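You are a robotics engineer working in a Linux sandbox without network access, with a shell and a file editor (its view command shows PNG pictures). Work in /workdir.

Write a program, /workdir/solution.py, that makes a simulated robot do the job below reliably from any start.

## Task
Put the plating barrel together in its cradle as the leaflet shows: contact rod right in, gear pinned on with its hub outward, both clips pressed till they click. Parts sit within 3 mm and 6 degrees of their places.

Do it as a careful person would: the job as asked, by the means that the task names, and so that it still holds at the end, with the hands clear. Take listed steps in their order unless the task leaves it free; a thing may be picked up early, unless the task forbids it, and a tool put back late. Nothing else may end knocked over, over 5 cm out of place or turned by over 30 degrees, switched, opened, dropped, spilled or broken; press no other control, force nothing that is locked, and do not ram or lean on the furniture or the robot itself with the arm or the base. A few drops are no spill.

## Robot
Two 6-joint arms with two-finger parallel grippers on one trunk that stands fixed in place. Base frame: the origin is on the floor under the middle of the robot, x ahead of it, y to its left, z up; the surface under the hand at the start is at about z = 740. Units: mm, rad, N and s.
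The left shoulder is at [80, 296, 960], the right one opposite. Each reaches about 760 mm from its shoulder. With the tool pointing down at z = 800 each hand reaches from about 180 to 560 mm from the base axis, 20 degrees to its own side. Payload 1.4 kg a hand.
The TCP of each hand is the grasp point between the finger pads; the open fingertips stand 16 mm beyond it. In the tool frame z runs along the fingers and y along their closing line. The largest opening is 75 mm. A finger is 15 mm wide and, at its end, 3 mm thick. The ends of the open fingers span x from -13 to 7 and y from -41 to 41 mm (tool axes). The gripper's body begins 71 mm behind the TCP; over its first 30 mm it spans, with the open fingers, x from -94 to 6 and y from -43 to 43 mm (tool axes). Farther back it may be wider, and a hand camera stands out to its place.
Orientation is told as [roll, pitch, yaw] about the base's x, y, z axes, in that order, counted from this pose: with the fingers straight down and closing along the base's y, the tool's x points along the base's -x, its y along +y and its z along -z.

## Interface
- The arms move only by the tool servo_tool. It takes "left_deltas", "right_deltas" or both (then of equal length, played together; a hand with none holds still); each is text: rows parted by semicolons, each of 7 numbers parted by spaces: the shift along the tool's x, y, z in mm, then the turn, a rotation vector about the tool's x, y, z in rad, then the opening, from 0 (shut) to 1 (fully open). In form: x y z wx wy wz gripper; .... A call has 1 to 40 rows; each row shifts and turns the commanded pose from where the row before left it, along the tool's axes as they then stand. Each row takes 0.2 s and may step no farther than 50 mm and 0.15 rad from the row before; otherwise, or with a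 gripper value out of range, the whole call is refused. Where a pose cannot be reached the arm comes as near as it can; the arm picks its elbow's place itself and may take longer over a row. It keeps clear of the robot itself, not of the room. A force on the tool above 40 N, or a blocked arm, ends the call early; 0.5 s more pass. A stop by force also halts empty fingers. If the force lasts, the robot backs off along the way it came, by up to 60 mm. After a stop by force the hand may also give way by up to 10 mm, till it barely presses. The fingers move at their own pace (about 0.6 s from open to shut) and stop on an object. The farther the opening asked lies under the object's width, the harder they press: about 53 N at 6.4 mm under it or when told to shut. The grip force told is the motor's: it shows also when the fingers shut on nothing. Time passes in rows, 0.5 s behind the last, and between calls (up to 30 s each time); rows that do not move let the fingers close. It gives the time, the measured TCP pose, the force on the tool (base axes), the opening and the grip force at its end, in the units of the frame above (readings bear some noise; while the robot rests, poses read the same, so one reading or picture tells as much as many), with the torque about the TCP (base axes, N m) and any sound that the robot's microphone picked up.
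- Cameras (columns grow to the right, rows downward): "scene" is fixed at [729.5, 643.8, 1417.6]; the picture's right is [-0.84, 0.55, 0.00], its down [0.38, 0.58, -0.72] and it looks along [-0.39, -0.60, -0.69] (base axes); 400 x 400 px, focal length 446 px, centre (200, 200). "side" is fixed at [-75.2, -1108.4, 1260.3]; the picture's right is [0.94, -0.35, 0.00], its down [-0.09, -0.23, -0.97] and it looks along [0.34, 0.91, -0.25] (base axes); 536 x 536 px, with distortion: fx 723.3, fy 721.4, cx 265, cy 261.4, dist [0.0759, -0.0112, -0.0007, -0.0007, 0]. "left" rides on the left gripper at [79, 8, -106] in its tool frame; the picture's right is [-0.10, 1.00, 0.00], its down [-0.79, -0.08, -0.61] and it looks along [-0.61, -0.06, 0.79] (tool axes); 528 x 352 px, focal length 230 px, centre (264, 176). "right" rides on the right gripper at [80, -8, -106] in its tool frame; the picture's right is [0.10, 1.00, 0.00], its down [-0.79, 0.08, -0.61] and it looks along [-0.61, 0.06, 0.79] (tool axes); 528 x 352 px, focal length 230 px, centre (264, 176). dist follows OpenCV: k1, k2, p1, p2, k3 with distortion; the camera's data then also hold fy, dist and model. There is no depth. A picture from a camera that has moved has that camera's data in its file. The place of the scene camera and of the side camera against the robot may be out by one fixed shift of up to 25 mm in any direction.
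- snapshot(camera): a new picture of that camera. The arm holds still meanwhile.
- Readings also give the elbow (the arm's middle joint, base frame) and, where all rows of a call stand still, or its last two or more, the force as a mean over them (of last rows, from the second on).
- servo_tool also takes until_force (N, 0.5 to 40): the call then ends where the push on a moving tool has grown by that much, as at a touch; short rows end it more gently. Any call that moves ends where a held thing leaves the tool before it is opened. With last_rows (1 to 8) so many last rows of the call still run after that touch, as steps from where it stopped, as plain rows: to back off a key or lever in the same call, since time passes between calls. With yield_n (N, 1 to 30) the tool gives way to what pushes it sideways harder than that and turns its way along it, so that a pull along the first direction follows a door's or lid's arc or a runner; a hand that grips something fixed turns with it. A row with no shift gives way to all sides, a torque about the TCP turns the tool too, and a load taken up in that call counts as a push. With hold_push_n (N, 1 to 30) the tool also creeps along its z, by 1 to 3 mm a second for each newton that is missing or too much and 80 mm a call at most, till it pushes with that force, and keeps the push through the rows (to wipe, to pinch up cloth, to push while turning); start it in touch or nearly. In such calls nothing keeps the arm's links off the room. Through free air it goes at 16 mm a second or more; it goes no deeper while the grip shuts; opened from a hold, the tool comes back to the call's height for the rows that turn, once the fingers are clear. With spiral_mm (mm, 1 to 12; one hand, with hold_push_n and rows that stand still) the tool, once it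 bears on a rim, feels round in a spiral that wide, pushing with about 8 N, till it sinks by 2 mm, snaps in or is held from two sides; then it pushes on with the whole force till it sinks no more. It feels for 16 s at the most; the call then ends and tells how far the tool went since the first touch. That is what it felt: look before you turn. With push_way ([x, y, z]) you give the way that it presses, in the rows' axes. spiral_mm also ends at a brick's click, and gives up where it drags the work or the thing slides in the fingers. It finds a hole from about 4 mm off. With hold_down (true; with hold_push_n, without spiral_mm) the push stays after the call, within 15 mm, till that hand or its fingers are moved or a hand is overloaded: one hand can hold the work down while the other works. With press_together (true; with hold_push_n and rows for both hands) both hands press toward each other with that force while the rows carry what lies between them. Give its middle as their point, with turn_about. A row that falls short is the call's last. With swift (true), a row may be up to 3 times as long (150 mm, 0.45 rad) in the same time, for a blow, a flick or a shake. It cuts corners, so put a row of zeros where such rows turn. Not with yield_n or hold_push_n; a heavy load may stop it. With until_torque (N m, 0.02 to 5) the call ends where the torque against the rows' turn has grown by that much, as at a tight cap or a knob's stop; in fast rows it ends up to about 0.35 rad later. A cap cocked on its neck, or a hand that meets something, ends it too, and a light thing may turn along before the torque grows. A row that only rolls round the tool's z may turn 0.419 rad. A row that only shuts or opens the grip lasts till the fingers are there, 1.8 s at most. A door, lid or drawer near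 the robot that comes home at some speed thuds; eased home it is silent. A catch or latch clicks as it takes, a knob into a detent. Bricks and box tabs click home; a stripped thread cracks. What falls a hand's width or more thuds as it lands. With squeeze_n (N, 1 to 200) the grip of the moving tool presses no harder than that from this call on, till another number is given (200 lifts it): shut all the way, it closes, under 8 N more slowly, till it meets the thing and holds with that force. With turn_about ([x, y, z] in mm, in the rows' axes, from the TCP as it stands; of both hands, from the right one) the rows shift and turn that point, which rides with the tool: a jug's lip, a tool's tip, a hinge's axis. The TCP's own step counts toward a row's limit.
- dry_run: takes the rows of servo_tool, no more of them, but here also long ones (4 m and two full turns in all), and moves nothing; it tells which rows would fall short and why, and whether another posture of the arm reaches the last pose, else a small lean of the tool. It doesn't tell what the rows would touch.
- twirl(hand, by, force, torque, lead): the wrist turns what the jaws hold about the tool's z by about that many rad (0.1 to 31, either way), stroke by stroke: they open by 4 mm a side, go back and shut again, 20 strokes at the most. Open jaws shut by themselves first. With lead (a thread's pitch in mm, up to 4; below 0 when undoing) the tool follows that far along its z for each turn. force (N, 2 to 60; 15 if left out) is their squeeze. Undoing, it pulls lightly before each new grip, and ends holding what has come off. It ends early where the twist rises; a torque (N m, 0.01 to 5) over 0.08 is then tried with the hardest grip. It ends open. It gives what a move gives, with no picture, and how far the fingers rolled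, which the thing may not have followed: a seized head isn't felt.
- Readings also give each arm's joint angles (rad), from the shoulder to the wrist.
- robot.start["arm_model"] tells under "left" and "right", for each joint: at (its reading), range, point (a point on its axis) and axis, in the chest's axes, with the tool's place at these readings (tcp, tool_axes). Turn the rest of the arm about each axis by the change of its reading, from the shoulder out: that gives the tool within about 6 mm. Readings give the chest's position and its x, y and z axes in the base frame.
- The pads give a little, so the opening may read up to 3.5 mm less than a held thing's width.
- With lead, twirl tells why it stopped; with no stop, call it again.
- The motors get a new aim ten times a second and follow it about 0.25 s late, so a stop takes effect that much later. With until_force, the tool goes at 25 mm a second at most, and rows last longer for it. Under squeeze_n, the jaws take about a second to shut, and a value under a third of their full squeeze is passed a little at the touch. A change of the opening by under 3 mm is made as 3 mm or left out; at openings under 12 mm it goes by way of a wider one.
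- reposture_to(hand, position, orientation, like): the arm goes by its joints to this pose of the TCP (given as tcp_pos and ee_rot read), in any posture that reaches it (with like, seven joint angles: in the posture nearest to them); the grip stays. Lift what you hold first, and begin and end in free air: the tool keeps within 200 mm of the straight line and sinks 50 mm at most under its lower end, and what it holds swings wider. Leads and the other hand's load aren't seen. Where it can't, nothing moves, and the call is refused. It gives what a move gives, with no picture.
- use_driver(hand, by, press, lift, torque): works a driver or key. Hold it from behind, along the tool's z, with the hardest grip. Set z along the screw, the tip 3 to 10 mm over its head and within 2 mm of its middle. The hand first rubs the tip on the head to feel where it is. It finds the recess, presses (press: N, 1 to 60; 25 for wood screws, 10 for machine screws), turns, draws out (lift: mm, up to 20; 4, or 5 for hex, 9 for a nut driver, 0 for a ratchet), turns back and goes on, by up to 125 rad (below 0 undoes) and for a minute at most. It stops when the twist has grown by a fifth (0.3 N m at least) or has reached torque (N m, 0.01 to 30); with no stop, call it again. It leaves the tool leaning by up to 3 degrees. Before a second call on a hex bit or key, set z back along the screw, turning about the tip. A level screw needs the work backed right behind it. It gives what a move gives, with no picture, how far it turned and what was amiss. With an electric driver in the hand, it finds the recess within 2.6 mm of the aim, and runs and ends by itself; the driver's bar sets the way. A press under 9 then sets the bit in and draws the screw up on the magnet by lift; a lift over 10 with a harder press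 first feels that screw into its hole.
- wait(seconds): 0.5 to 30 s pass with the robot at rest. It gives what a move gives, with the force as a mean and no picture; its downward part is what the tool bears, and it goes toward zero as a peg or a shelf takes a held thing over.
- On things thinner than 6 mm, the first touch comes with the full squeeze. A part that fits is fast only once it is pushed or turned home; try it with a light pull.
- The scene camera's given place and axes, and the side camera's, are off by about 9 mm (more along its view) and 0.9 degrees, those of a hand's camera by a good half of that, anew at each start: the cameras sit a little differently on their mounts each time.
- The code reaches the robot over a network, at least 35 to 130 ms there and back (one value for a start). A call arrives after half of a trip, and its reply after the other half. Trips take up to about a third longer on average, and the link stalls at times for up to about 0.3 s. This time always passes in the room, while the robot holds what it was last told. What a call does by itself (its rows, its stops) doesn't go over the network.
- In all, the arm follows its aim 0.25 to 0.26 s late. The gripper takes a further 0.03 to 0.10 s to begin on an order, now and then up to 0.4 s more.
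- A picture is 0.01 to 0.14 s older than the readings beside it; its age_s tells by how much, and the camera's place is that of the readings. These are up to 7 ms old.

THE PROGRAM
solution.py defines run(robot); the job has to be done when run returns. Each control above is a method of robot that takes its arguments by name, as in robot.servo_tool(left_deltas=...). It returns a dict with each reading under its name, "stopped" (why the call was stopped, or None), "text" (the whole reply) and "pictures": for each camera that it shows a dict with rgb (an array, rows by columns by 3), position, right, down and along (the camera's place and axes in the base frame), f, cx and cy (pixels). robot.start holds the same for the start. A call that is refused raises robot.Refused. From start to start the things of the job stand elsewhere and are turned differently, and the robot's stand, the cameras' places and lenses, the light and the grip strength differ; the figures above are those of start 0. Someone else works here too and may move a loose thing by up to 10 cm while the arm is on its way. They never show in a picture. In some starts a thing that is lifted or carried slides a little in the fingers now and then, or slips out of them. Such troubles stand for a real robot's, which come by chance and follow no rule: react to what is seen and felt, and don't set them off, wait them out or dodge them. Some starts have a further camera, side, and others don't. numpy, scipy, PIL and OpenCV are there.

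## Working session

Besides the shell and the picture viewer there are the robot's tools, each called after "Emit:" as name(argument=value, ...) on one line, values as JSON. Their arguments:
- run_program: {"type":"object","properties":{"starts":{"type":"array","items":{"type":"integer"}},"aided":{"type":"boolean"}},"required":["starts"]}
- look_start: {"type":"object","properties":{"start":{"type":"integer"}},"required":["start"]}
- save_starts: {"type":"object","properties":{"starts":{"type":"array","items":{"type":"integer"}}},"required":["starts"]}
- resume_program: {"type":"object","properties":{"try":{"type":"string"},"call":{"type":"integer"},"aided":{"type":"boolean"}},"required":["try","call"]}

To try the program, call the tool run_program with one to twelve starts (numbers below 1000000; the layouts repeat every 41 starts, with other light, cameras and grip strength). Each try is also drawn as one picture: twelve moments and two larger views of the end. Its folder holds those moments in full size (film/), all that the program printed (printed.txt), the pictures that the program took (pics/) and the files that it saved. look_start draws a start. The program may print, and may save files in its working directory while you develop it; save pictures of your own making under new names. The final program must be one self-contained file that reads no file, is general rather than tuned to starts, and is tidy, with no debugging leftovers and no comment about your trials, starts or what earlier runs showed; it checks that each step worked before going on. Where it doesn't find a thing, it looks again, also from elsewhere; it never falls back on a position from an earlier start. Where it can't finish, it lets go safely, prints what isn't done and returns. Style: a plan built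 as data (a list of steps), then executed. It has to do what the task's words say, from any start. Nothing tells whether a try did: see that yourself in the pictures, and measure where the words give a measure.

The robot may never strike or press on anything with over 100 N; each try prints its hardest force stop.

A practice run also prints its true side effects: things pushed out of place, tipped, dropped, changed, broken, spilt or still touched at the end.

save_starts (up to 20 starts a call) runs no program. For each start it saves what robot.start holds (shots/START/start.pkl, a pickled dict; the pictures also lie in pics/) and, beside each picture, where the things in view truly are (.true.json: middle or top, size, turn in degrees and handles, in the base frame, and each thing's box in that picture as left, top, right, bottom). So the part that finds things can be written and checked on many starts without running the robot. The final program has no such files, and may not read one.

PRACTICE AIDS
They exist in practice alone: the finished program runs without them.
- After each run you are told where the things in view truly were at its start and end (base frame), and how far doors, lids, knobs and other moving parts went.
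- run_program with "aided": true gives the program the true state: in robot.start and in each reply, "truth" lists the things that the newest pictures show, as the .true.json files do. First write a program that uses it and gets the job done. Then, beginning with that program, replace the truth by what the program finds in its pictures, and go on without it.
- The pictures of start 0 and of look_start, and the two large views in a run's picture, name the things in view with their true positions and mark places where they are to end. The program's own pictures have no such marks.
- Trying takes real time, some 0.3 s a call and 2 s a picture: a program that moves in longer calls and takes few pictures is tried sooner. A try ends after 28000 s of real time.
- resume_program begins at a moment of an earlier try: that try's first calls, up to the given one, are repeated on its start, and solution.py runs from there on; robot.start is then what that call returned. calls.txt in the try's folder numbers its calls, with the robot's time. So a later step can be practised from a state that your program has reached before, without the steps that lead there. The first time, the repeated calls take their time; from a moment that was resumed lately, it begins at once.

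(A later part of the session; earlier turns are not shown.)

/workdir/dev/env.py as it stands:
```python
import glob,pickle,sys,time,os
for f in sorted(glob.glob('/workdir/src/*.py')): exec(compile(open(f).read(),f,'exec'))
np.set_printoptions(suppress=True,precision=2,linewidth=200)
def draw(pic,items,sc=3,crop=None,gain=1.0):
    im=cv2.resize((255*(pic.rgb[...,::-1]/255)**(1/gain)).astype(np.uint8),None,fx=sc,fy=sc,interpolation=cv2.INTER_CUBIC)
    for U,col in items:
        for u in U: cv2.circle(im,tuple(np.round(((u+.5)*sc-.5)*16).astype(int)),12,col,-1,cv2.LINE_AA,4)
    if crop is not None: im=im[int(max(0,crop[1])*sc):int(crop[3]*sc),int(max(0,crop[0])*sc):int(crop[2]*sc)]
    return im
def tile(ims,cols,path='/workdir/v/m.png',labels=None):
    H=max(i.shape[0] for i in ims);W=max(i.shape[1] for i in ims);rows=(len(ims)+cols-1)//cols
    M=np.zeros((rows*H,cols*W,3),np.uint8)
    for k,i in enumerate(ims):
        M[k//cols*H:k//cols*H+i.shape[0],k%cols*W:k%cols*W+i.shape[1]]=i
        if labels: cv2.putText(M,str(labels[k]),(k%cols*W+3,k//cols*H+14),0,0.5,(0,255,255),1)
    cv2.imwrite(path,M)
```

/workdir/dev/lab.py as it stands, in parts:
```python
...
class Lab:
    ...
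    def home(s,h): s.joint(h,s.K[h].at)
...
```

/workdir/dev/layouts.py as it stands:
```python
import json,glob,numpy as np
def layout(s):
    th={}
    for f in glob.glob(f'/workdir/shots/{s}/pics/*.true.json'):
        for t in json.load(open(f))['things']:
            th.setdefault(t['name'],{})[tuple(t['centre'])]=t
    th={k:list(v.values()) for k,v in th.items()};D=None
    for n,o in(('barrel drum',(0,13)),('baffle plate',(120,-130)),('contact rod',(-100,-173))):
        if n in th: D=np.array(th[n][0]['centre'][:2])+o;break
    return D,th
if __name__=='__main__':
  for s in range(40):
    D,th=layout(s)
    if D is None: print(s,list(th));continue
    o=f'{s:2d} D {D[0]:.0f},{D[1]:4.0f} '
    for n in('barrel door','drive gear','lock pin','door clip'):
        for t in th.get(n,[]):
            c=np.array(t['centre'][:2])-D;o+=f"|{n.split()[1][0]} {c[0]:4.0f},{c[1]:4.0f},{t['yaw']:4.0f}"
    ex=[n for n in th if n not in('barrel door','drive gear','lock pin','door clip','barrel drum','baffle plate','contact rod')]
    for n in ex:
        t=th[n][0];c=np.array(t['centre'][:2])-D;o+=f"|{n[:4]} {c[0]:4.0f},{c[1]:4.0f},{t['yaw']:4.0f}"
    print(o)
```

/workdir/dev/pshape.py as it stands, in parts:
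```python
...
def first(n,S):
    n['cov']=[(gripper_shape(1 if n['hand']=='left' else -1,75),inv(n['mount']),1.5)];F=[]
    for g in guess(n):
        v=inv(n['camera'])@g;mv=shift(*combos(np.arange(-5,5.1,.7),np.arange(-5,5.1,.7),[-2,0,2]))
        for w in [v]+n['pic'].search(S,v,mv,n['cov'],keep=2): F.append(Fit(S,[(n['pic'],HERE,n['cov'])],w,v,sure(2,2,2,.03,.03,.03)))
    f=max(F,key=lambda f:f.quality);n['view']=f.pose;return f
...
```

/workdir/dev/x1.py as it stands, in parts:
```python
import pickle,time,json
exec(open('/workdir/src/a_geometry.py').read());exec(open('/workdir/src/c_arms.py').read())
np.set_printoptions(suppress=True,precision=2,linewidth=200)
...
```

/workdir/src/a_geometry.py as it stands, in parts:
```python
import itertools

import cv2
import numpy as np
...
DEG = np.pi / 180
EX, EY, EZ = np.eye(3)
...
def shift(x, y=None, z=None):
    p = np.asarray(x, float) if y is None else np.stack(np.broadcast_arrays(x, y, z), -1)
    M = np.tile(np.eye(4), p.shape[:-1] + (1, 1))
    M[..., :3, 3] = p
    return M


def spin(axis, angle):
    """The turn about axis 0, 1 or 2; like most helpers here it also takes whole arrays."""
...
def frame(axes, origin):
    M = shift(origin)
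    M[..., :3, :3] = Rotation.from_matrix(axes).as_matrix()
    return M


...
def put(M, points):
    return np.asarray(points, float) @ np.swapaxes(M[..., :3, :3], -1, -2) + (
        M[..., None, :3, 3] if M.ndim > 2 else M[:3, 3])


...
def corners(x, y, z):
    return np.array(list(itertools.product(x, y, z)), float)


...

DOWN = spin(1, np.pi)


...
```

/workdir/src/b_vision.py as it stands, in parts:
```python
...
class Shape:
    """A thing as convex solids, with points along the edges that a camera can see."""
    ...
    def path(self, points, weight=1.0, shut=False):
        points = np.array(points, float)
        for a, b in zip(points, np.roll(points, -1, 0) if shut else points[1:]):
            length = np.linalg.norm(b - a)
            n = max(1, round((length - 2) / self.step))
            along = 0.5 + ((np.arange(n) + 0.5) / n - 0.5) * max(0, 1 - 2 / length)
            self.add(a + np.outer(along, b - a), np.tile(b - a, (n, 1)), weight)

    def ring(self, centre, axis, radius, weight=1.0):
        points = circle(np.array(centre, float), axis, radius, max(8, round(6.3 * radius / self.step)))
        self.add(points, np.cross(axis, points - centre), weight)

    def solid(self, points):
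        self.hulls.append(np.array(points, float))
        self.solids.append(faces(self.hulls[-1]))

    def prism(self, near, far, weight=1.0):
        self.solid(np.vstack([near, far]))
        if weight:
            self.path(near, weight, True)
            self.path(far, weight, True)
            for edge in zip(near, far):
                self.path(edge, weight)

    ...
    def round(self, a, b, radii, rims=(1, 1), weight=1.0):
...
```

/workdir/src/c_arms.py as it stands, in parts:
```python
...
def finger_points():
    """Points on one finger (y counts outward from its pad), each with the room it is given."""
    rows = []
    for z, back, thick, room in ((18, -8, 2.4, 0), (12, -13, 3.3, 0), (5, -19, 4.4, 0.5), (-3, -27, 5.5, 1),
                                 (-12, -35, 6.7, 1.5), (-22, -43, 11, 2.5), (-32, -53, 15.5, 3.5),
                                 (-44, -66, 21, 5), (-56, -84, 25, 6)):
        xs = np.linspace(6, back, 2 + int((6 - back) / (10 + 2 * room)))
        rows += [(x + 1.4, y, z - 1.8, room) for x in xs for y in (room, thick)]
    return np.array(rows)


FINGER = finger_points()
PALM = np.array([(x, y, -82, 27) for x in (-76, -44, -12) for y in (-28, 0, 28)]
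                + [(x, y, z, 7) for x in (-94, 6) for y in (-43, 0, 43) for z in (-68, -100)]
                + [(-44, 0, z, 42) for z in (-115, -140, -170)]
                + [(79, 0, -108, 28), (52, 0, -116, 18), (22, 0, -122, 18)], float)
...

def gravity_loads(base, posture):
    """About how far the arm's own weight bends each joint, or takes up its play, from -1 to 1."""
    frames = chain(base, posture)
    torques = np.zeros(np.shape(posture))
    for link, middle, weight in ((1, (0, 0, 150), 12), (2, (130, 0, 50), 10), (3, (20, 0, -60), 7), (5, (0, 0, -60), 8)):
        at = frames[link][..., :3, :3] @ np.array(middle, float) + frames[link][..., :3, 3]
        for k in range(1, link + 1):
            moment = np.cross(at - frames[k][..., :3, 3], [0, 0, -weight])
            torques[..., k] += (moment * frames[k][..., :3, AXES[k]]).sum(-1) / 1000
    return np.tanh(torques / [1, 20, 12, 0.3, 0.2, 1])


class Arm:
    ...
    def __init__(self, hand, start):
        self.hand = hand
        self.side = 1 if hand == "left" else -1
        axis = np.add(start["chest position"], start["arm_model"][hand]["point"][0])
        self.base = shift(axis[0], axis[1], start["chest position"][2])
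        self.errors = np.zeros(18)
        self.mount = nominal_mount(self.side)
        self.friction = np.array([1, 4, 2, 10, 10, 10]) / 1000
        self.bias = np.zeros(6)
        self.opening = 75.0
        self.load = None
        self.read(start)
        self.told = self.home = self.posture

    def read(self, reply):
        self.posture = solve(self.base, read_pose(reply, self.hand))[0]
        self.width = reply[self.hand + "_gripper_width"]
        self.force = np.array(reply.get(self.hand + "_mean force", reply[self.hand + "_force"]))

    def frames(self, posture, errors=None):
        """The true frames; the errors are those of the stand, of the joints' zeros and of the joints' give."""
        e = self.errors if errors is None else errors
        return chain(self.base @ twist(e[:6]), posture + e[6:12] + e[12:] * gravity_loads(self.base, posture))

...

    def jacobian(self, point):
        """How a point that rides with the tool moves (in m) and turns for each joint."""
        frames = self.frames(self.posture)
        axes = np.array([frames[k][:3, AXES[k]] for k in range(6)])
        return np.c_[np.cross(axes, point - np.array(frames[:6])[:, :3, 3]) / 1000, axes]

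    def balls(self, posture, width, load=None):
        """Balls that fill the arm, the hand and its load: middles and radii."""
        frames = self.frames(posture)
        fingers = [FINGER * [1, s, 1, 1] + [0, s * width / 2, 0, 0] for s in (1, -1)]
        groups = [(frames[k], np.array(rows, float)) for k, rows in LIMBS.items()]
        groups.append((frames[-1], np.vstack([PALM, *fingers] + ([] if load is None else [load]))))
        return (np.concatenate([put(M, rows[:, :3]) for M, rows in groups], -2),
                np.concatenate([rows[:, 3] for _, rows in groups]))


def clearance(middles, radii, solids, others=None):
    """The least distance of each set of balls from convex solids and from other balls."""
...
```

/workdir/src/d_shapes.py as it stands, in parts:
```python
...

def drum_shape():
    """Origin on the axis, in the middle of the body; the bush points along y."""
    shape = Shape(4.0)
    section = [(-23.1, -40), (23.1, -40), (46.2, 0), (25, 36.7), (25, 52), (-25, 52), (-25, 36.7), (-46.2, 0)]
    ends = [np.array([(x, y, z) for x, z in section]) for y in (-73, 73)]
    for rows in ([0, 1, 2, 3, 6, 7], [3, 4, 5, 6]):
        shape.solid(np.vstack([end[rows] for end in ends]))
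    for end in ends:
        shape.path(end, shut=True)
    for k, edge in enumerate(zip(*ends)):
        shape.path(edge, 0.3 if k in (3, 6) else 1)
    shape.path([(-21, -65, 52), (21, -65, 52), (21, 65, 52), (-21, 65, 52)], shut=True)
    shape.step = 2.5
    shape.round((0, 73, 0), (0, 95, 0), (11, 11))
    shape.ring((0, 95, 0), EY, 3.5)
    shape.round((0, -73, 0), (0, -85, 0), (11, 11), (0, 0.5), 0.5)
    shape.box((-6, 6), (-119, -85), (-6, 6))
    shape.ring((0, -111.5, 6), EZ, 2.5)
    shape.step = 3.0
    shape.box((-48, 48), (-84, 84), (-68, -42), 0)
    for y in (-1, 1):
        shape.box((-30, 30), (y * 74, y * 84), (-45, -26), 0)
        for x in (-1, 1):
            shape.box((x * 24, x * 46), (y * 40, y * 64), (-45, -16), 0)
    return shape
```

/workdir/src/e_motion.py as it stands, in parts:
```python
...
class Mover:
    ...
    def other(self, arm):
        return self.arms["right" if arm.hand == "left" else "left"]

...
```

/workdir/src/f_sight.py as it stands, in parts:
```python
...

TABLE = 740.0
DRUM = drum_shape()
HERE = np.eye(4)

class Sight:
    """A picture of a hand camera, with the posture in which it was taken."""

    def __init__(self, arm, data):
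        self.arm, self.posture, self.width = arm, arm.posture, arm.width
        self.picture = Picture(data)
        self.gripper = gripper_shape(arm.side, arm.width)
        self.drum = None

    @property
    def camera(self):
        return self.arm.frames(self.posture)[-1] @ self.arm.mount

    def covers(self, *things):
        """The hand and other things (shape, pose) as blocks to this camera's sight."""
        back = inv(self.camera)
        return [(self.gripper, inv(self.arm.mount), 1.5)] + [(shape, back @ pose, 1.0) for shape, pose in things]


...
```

View /workdir/v/m.png

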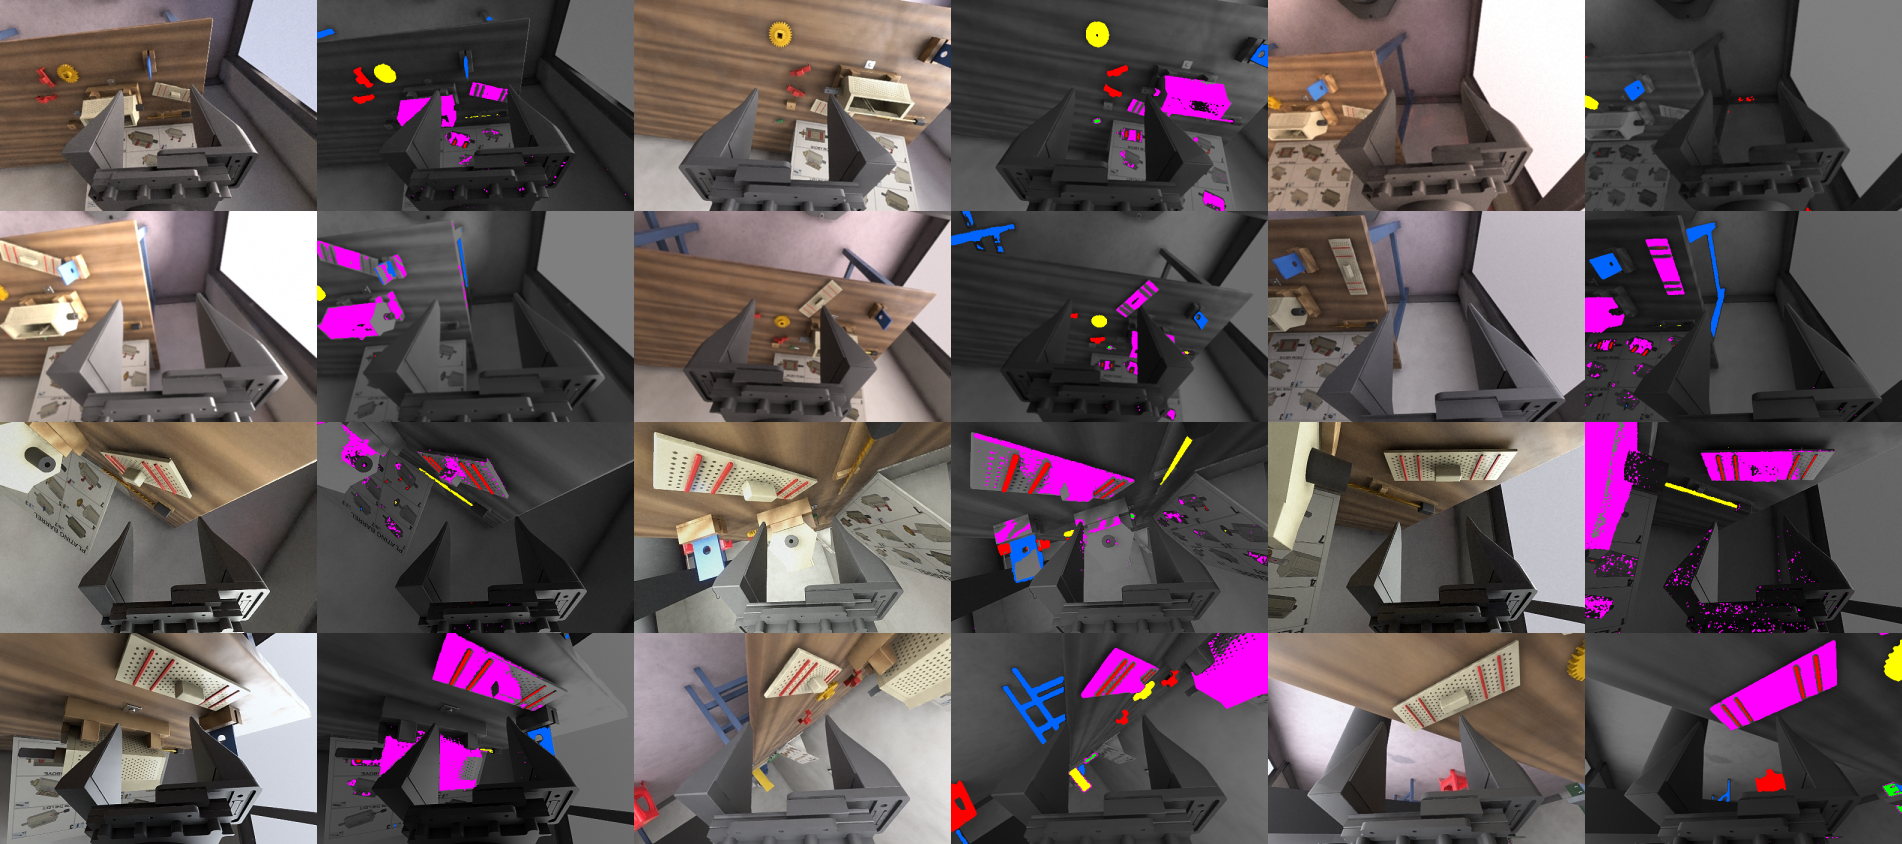

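```bash
cd /workdir; python - <<'E'
s=open('src/d_shapes.py').read()
a=s.index('def drum_shape')
s=s[:a]+'''def drum_shape():
    """Origin on the axis, in the middle of the body; the bush points along y."""
    shape = Shape(4.0)
    section = [(-23.1, -40), (23.1, -40), (46.2, 0), (25, 36.7), (25, 52), (-25, 52), (-25, 36.7), (-46.2, 0)]
    for s in (-1, 1):
        flank = [(21, -40), (23.1, -40), (46.2, 0), (25, 36.7), (21, 36.7)]
        shape.solid([(s * x, y, z) for x, z in flank for y in (-73, 73)])
        shape.solid([(x, s * y, z) for x, z in section if z < 50 for y in (65, 73)])
        shape.box((s * 21, s * 25), (-73, 73), (30, 52), 0)
        shape.box((-25, 25), (s * 65, s * 73), (30, 52), 0)
    shape.box((-23, 23), (-73, 73), (-40, -37), 0)
    ends = [np.array([(x, y, z) for x, z in section]) for y in (-73, 73)]
    for end in ends:
        shape.path(end, shut=True)
    for k, edge in enumerate(zip(*ends)):
        shape.path(edge, 0.3 if k in (3, 6) else 1)
    shape.path([(-21, -65, 52), (21, -65, 52), (21, 65, 52), (-21, 65, 52)], shut=True)
    shape.step = 2.5
    shape.round((0, 73, 0), (0, 95, 0), (11, 11))
    shape.ring((0, 95, 0), EY, 3.5)
    shape.round((0, -73, 0), (0, -85, 0), (11, 11), (0, 0.5), 0.5)
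    shape.box((-6, 6), (-119, -85), (-6, 6))
    shape.ring((0, -111.5, 6), EZ, 2.5)
    shape.box((-48, 48), (-84, 84), (-68, -42), 0)
    for y in (-1, 1):
        shape.box((-30, 30), (y * 74, y * 84), (-45, -26), 0)
        for x in (-1, 1):
            shape.box((x * 24, x * 46), (y * 40, y * 64), (-45, -16), 0)
    return shape


def baffle_shape():
    """Origin in the middle of the hole."""
    shape = Shape(3.0)
    shape.box((-20.2, 20.2), (-1.7, 1.7), (-40.4, 40.4))
    for y in (-1.7, 1.7):
        shape.ring((0, y, 0), EY, 6.45)
    return shape


def rod_shape():
    """Origin where the shaft leaves the head; the head points along y."""
    shape = Shape(3.0)
    shape.round((0, 0, 0), (0, -131, 0), (3, 3), (0.5, 0))
    shape.round((0, -131, 0), (0, -137, 0), (3, 1.2), (0, 1))
    shape.box((-8.4, 8.4), (0.8, 28.9), (-8.4, 8.4))
    return shape


def gear_shape():
    """Origin in the middle of the flat face; the hub points along z."""
    shape = Shape(2.0)
    shape.round((0, 0, 0), (0, 0, 7.9), (28, 28), (0, 0), 0)
    shape.round((0, 0, 8), (0, 0, 18), (13, 13), (0.5, 1))
    for z in (0, 18):
        shape.path([(-6.4, -6.4, z), (6.4, -6.4, z), (6.4, 6.4, z), (-6.4, 6.4, z)], 2, True)
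    for z, weight in ((8, 0.5), (0, 0.25)):
        tooth = [(25, -1.9, z), (29, -0.87, z), (29, 0.87, z), (25, 1.9, z)]
        shape.path(put(spin(2, np.arange(28) * np.pi / 14), tooth).reshape(-1, 3), weight, True)
    return shape


def pin_shape():
    """Origin where the shank leaves the head; the head points along z."""
    shape = Shape(1.5)
    shape.round((0, 0, 0), (0, 0, 19), (6.4, 6.4))
    shape.round((0, 0, 0), (0, 0, -19.3), (1.6, 1.6), (0, 0), 0.6)
    shape.round((0, 0, -19.3), (0, 0, -22.3), (1.6, 0.6), (0, 0.5), 0.6)
    return shape


def door_shape():
    """Origin in the middle of the plate's underside."""
    shape = Shape(4.0)
    shape.box((-24.9, 24.9), (-72.3, 72.3), (0.3, 3.8))
    shape.box((-5.6, 5.6), (-14.9, 14.9), (3.8, 19.4), 0.5)
    shape.box((-20, 20), (-64, 64), (-6, 0.3), 0.3)
    for y in (-56.1, -37, 37, 56.1):
        shape.box((-21.5, 21.5), (y - 1.4, y + 1.4), (3.8, 5.9), 0.5)
    return shape


def clip_shape():
    """Origin in the middle of the bridge's underside."""
    shape = Shape(2.0)
    shape.box((-28.3, 28.3), (-6.9, 6.9), (0, 3.5))
    shape.box((-7.9, 7.9), (-6.8, 6.8), (3.5, 17.4))
    leg = [(28.7, 0), (28.7, -13.4), (27.1, -13.4), (25.3, -9.9), (25.3, 0)]
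    for s in (-1, 1):
        shape.prism(*([(s * x, y, z) for x, z in leg] for y in (-6.9, 6.9)))
    return shape


def blocks(*boxes):
    shape = Shape(4.0)
    for box in boxes:
        shape.box(*box, 0)
    return shape


def leaflet_shape():
    """Origin on the table, in the middle of the lower edge; the board leans back along x."""
    shape = Shape(8.0)
    face = [(0, -210, 2), (0, 210, 2), (185, 210, 265), (185, -210, 265)]
    shape.path(face, shut=True)
    shape.solid(face + list(corners((0, 200), (-210, 210), (0,))) + [(200, y, 265) for y in (-210, 210)])
    return shape
'''
open('src/d_shapes.py','w').write(s)
s=open('src/a_geometry.py').read()
s=s.replace("import itertools\n","import itertools\nfrom dataclasses import dataclass\n")
s=s.replace('''DOWN = spin(1, np.pi)
''','''def turned(information, M):
    """What is known of a pose along outer axes, told along the axes of M."""
    R = np.kron(np.eye(2), M[:3, :3])
    return R.T @ information @ R


def about(point, M):
    """The move M, carried out about a point."""
    return shift(point) @ M @ shift(-np.asarray(point, float))


def spread_out(points, n):
    """n of the points, far from each other."""
    chosen, far = [], np.linalg.norm(points - points.mean(0), axis=1)
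    for _ in range(n):
        chosen.append(points[far.argmax()])
        near = np.linalg.norm(points - chosen[-1], axis=1)
        far = near if len(chosen) == 1 else np.minimum(far, near)
    return np.array(chosen)


HERE = np.eye(4)
DOWN = spin(1, np.pi)
''')
open('src/a_geometry.py','w').write(s)
E
cat > src/d_things.py <<'E'


# ---------------------------------------------------------------- the parts and the plan

TABLE = 740.0
DRUM, LEAFLET = drum_shape(), leaflet_shape()
PAD_SPOTS = ((-2, 4), (-1, 8), (2, 11), (-3, 11), (3, 13.5), (-3, 13.5))


class Kind:
    """A kind of part.

    painted: its solids that show the tint. turns: the turns that leave it as it is.
    rests: how it can lie on the table, the usual way first. holder: what it stands in when it rests that way.
    pinches: (point, closing axis, width, way of the fingers, best lean toward the camera's side, cost).
    tip: the point that enters first. heel: (point, opening) where fingertips can push it home.
    """

    def __init__(self, name, shape, tint, painted, turns, rests, pinches, tip, heel, holder=None):
        self.name, self.shape, self.tint, self.turns, self.rests = name, shape, tint, turns, rests
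        self.tip, self.heel, self.holder = np.array(tip, float), heel, holder
        draw = np.random.default_rng(0).dirichlet
        inside = [draw([0.6 / len(hull) ** 0.5] * len(hull), 300) @ hull for hull in shape.hulls]
        self.size = np.ptp(np.vstack(shape.hulls), axis=0).max()
        self.middle = (np.vstack(shape.hulls).min(0) + np.vstack(shape.hulls).max(0)) / 2
        self.marks = spread_out(np.vstack([0.85 * inside[k] + 0.15 * shape.hulls[k].mean(0) for k in painted]), 30)
        self.balls = np.c_[spread_out(np.vstack(shape.hulls + inside), 40), np.full(40, 2.0)]
        grips = []
        for point, closing, width, way, best, cost in pinches:
            for y, lean, (x, z) in itertools.product((closing, -closing), range(-84, 85, 6), PAD_SPOTS):
                grip = frame(np.c_[np.cross(y, way), y, way], point) @ spin(1, -lean * DEG) @ shift(-x, 0, -z)
                grips.append((grip, width, cost + min(abs(lean - best) / 25, 1.5) + z / 10 + abs(x - lean / 12) / 30))
        self.grips, self.widths, self.costs = map(np.array, zip(*grips))
        balls = np.array([hand_balls(width + 1.5) for width in self.widths])
        free = clearance(put(self.grips, np.zeros((1, 3))) + balls[..., :3] @ np.swapaxes(self.grips[:, :3, :3], 1, 2),
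                         balls[..., 3], shape.solids) > 0.1
        self.grips, self.widths, self.costs = self.grips[free], self.widths[free], self.costs[free]


def turns_about(axis, n):
    return spin(axis, np.arange(n) * 2 * np.pi / n)


BAFFLE = Kind("baffle", baffle_shape(), "blue", [0], turns_about(2, 2),
              [shift(0, 0, 45.5), shift(0, 0, 2) @ spin(0, 90 * DEG)],
              [((0, 0, 35), EX, 41, -EZ, 12, 0)], (0, 0, -40.4), ((0, 0, 40.4), 0),
              blocks(((-31, 31), (3, 15), (-45.5, -15)), ((-31, 31), (-15, -3), (-45.5, -15))))
ROD = Kind("contact rod", rod_shape(), "yellow", [0], turns_about(1, 4),
           [shift(0, 0, 15), shift(0, 0, 9) @ spin(0, 3 * DEG)],
           [((0, 17, 0), EX, 18, -EZ, 30, 0)], (0, -137, 0), ((0, 30, 0), 0),
           blocks(((-14, 14), (-112, 38), (-15, -9)), ((-14, 14), (-92, -82), (-9, -3))))
GEAR = Kind("gear", gear_shape(), "yellow", [0, 1], turns_about(2, 4),
            [HERE, shift(0, 0, 18) @ spin(0, np.pi)],
            [((0, 0, 14), turn[:3, 0], 26, -EZ, 40, 0) for turn in turns_about(2, 24)[:12]], (0, 0, 0), ((0, 0, 18), 16))
PIN = Kind("pin", pin_shape(), "green", [0], turns_about(2, 24),
           [shift(0, 0, 6.4) @ spin(1, 90 * DEG)],
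           [((0, 0, 11), EY, 13, EX, 33, 0)], (0, 0, -22.3), ((0, 0, 20), 0))
DOOR = Kind("door", door_shape(), "cream", [0], turns_about(2, 2),
            [shift(0, 0, 6), shift(0, 0, 16.5) @ spin(1, 140 * DEG)],
            [((0, 0, 13), EX, 12, -EZ, 12, 0), ((0, 0, 13), EY, 30, -EZ, 12, 0.4)], (0, 0, -6), ((0, 0, 20), 0))
CLIP = Kind("clip", clip_shape(), "red", [0, 1, 2, 3], turns_about(2, 2),
            [shift(0, 0, 13.4), shift(0, 0, 7) @ spin(0, 90 * DEG), shift(0, 0, 17.5) @ spin(0, np.pi)],
            [((0, 0, 11), EX, 16, -EZ, 12, 0), ((0, 0, 11), EY, 14, -EZ, 12, 0.3)], (0, 0, -13.4), ((0, 0, 17.5), 0))


@dataclass(eq=False)
class Step:
    """One part to be put in. Seat and way are told in the drum's frame, the distances back from the seat."""

    name: str
    kind: Kind
    seat: np.ndarray
    way: np.ndarray
    entry: float           # where the tip meets the mouth
    let_go: float = 0.0    # where the fingers open
    push: float = 5.0      # how far the command may run ahead of the part at the seat
    clicks: bool = False


PLAN = [
    Step("baffle into its slot", BAFFLE, shift(0, 0, 3), -EZ, entry=89.4, let_go=24),
    Step("contact rod right in", ROD, shift(0, 95, 0), -EY, entry=137, push=7),
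    Step("gear onto the shaft, hub outward", GEAR, shift(0, -85, 0) @ spin(0, 90 * DEG), EY, entry=36),
    Step("pin through the shaft", PIN, shift(0, -111.5, 6), -EZ, entry=22.3, push=3),
    Step("door onto the collar", DOOR, shift(0, 0, 52), -EZ, entry=6, push=3),
    Step("clip at the gear's end", CLIP, shift(0, -46.6, 56), -EZ, entry=13.4, push=12, clicks=True),
    Step("clip at the rod's end", CLIP, shift(0, 46.6, 56), -EZ, entry=13.4, push=12, clicks=True),
]


@dataclass(eq=False)
class Thing:
    """One part in the room, as it was last seen."""

    kind: Kind
    pose: np.ndarray = None
    trust: float = 0.0
    state: str = "loose"   # or "held", or "placed"
    sight: object = None

    @property
    def middle(self):
        return put(self.pose, self.kind.middle)
E
python - <<'E'
s=open('/workdir/src/c_arms.py').read()
s=s.replace('''def gravity_loads(''','''def hand_balls(width):
    return np.vstack([PALM] + [FINGER * [1, s, 1, 1] + [0, s * width / 2, 0, 0] for s in (1, -1)])


def gravity_loads(''')
s=s.replace('''        fingers = [FINGER * [1, s, 1, 1] + [0, s * width / 2, 0, 0] for s in (1, -1)]
''','').replace("np.vstack([PALM, *fingers] + ([] if load is None else [load]))","np.vstack([hand_balls(width)] + ([] if load is None else [load]))")
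s=s.replace('''        self.friction = np.array([1, 4, 2, 10, 10, 10]) / 1000
        self.bias = np.zeros(6)
        self.opening = 75.0
        self.load = None
''','''        self.cast = np.array([0.03, 0.15])
        self.trim = np.zeros(6)
        self.opening = 75.0
        self.thing = self.held = None
''')
s=s.replace('''    def frames(self, posture''','''    @property
    def load(self):
        """Balls that fill what the hand holds, in the tool's frame."""
        if self.thing:
            return np.c_[put(self.held, self.thing.kind.balls[:, :3]), self.thing.kind.balls[:, 3]]

    def frames(self, posture''')
a=s.index('    def jacobian');b=s.index('    def balls')
s=s[:a]+s[b:]
s=s.replace('''        for z, back, thick, room in''','''XX''')
open('/workdir/src/c_arms.py','w').write(s)
E
sed -i 's/^TABLE = 740.0$//; s/^DRUM = drum_shape()$//; s/^HERE = np.eye(4)$//' src/f_sight.py
cat > dev/t14.py <<'E'
import time;t=time.time()
exec(open('/workdir/dev/env.py').read())
print(time.time()-t,[(k.name,len(k.grips),k.size) for k in(BAFFLE,ROD,GEAR,PIN,DOOR,CLIP)])
sys.path.insert(0,'/workdir/dev');from layouts import layout
print(layout(5)[1].get('barrel leaflet'))
E
python dev/t14.py; python dev/layouts.py | cut -c1-150
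```

```text
1.3757829666137695 [('baffle', 348, np.float64(80.8)), ('contact rod', 251, np.float64(165.9)), ('gear', 864, np.float64(55.999999999943995)), ('pin', 348, np.float64(41.3)), ('door', 302, np.float64(144.6)), ('clip', 508, np.float64(57.4))]
[{'name': 'barrel leaflet', 'centre': [671.0, 86.0, 873.0], 'size': [420.0, 193.0, 265.0], 'yaw': -92.0, 'tilt': 0, 'foot_top_z': [740.0, 1005.0], 'box': [208, 213, 351, 323]}]
 0 D 495, 100 |d    1, 199,-110|g -104,-118,  91|p   64,-138, 153|c -101,-182, -83|c  -32,-227, 180
 1 D 495, 100 |d -140, -44,  89|g -128,-192, 155|p   82,-133, -29|c  -25,-170, 131|c   52,-311,-159
 2 D 445,   0 |d -151, -33,  99|g -150,-168,  33|p  -64,-192,  85|c    2,-178,-149|c    5,-304, -67
 3 D 445, 100 |d  -33, 218, 158|g -133,-106,-126|p   22,-285, -62|c   11,-231,  59|c  -61,-200,-141|barr  255,  31, -93
 4 D 445, -50 |d -131,   4, -88|g  -74,-199,  -5|p  192,-264,-154|c   19,-222,-180|c -100,-295, 177
 5 D 395,  50 |d  109, -55,-102|g -103,-252,  -4|p  192,-241,-155|c  -19,-188,  28|c   48,-191, 161|barr  276,  36, -92
 6 D 395, 100 |d -137, -17, 110|g -156,-196, -86|p  105, -23,  26|c  -35,-170, -22|c  -98,-192,-178|barr  276, -77, -88
 7 D 445,   0 |d -123, -34, -74|g -105,-214,-165|p   81,-155, -10|c    0,-187, -93|c  -91,-301,   2
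 8 D 445,  50 |d   -4, 197, -52|g -112, -82, -11|p   75,-111,-168|c -154,-173,  12|c  -19,-286, -84
 9 D 545,   0 |d -130, -75, 148|g  -18,-185,-105|p  126,-115, -11|c   71,-182,  16|c  -41,-295, 174
10 D 545, 100 |d -118,  14, -73|g -129,-145, -67|p   94, -99, -96|c  -24,-163,-110|c    9,-316, -25
11 D 445,   0 |d -127,  41,-164|g -127,-134,-138|p   86,-123,  87|c  -60,-227,-154|c   60,-244,-102
12 D 395,   0 |d  -90, 235, 180|g -118,-283,-117|p   94, -85,-129|c -110, -90,  22|c  -38,-179,  67
13 D 545, 100 |d -124,  -3, -78|g -102,-215, -30|p   36,-338,  98|c   25,-203,  95|c  -27,-305, -34
14 D 495, -50 |d   11, 201,  75|g  -50,-132,  95|p  103, -79, 179|c -107,-212, -70|c  -38,-269, -56
15 D 495,  50 |d   -4, 189, 111|g -110,-131, 114|p  154,-278,-109|c   10,-235, -63|c    9,-286,-107
16 D 395,   0 |d -132,   1, -70|g -138,-137, -32|p  126,-260, -29|c   92, -95, -58|c  -55,-175, -16
17 D 495,   0 |d -139,  13, -93|g  -48,-148,  74|p  165,-269,  47|c   34,-174,-162|c  -47,-305, -50
18 D 395,   0 |d -137,  11,-122|g  -88,-234,-156|p   89,-320,-109|c  -52,-160,-121|c    3,-279, -21
19 D 495,   0 |d  116, -57,  77|g -131, -42,  96|p   49,-177,-167|c  -79,-168,  72|c -136,-226,-174
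20 D 595,  50 |d -100,  14,  96|g -128,-128, -78|p   42,-115, -69|c  -26,-163, -94|c -107,-264,-178
21 D 395, 100 |d -122,  10, -53|g  -88,-189, -91|p  -60,-334,  76|c    3,-240,  98|c    0,-176, 123|barr  260,  -4, -91
22 D 445, 150 |d -115,   3,-111|g  -98,-249,  67|p  102, -86,-126|c  -37,-167,  48|c   36,-190, -86|barr  261, -25, -91
23 D 395,  50 |d -137,  26,-129|g -143,-143, 106|p  -69,-176, -80|c  108,-104,  -2|c   12,-206, 146
24 D 495,   0 |d -119,  12,  83|g -129,-280,  80|p   86,-148,-177|c  -41,-177,   9|c  -38,-310,  -4
25 D 545,   0 |d -130,   3, -72|g -114,-176,  58|p   89, -87, 177|c  -10,-217,-148|c  -26,-288, 140
26 D 495,  50 |d  -74, 209, 179|g -104,-136,-134|p   91,-112, 135|c   31,-217, -36|c  -73,-298,-177
27 D 395, 150 |d -127,  41,-172|g -144,-131,   6|p   98,  -3, 176|c   51,-156, -76|c -121,-190, -90|barr  236, -30, -91
28 D 495, 100 |d -118, -47, 101|g -128,-186, -75|p  255,-242,-143|c    1,-204,-116|c  -38,-295, -69
29 D 495,   0 |d -137,  23,-103|g -142,-200, -97|p   48,-345, -40|c   12,-203,-146|c  -11,-292, 178
30 D 395, 150 |d -138,  12,  75|g -126,-283, -56|p   17,-207, -12|c  -49,-187, -99|c   36,-289, -24|barr  275, -55, -90
31 D 445, -50 |d -149,  14,  66|g  -73,-162,-173|p  128,-127,-104|c   76,-217,  53|c  -35,-261, 123
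32 D 495,  50 |d -124,   5,-112|g -131,-203, -12|p   85,-290, -41|c    9,-198,-115|c -127,-293, -60
33 D 495,   0 |d  -70, 250, 169|g -121,-122,  11|p  109, -74, 144|c  -72,-215,-109|c  -92,-306,   1
34 D 495,   0 |d -132, -22, -80|g -135,-187,  52|p   12,-314, 111|c    9,-238, -28|c  -49,-209,-163
35 D 445,   0 |d -152,  27, -85|g -138,-205, 152|p   98, -46, 122|c  -40,-195,-139|c   41,-255, -94
36 D 545, 100 |d   -7,-356, -11|g -106, -98, -58|p   46,-272,   2|c    1,-166, 155|c -137,-198, 169
37 D 545,   0 |d -115, -32, 100|g -104,-243, -40|p  -12,-188,  86|c -129,-158,-127|c    7,-269,  76
38 D 445,   0 |d  -94, 201, 162|g -155,-246, 149|p  103,-124,-174|c   28,-172, -87|c  -43,-240,-144
39 D 445,  50 |d   -4, 198,-137|g -124,-105, -20|p   33,-281,-163|c   97,-144,  97|c  117,-265, 111
```

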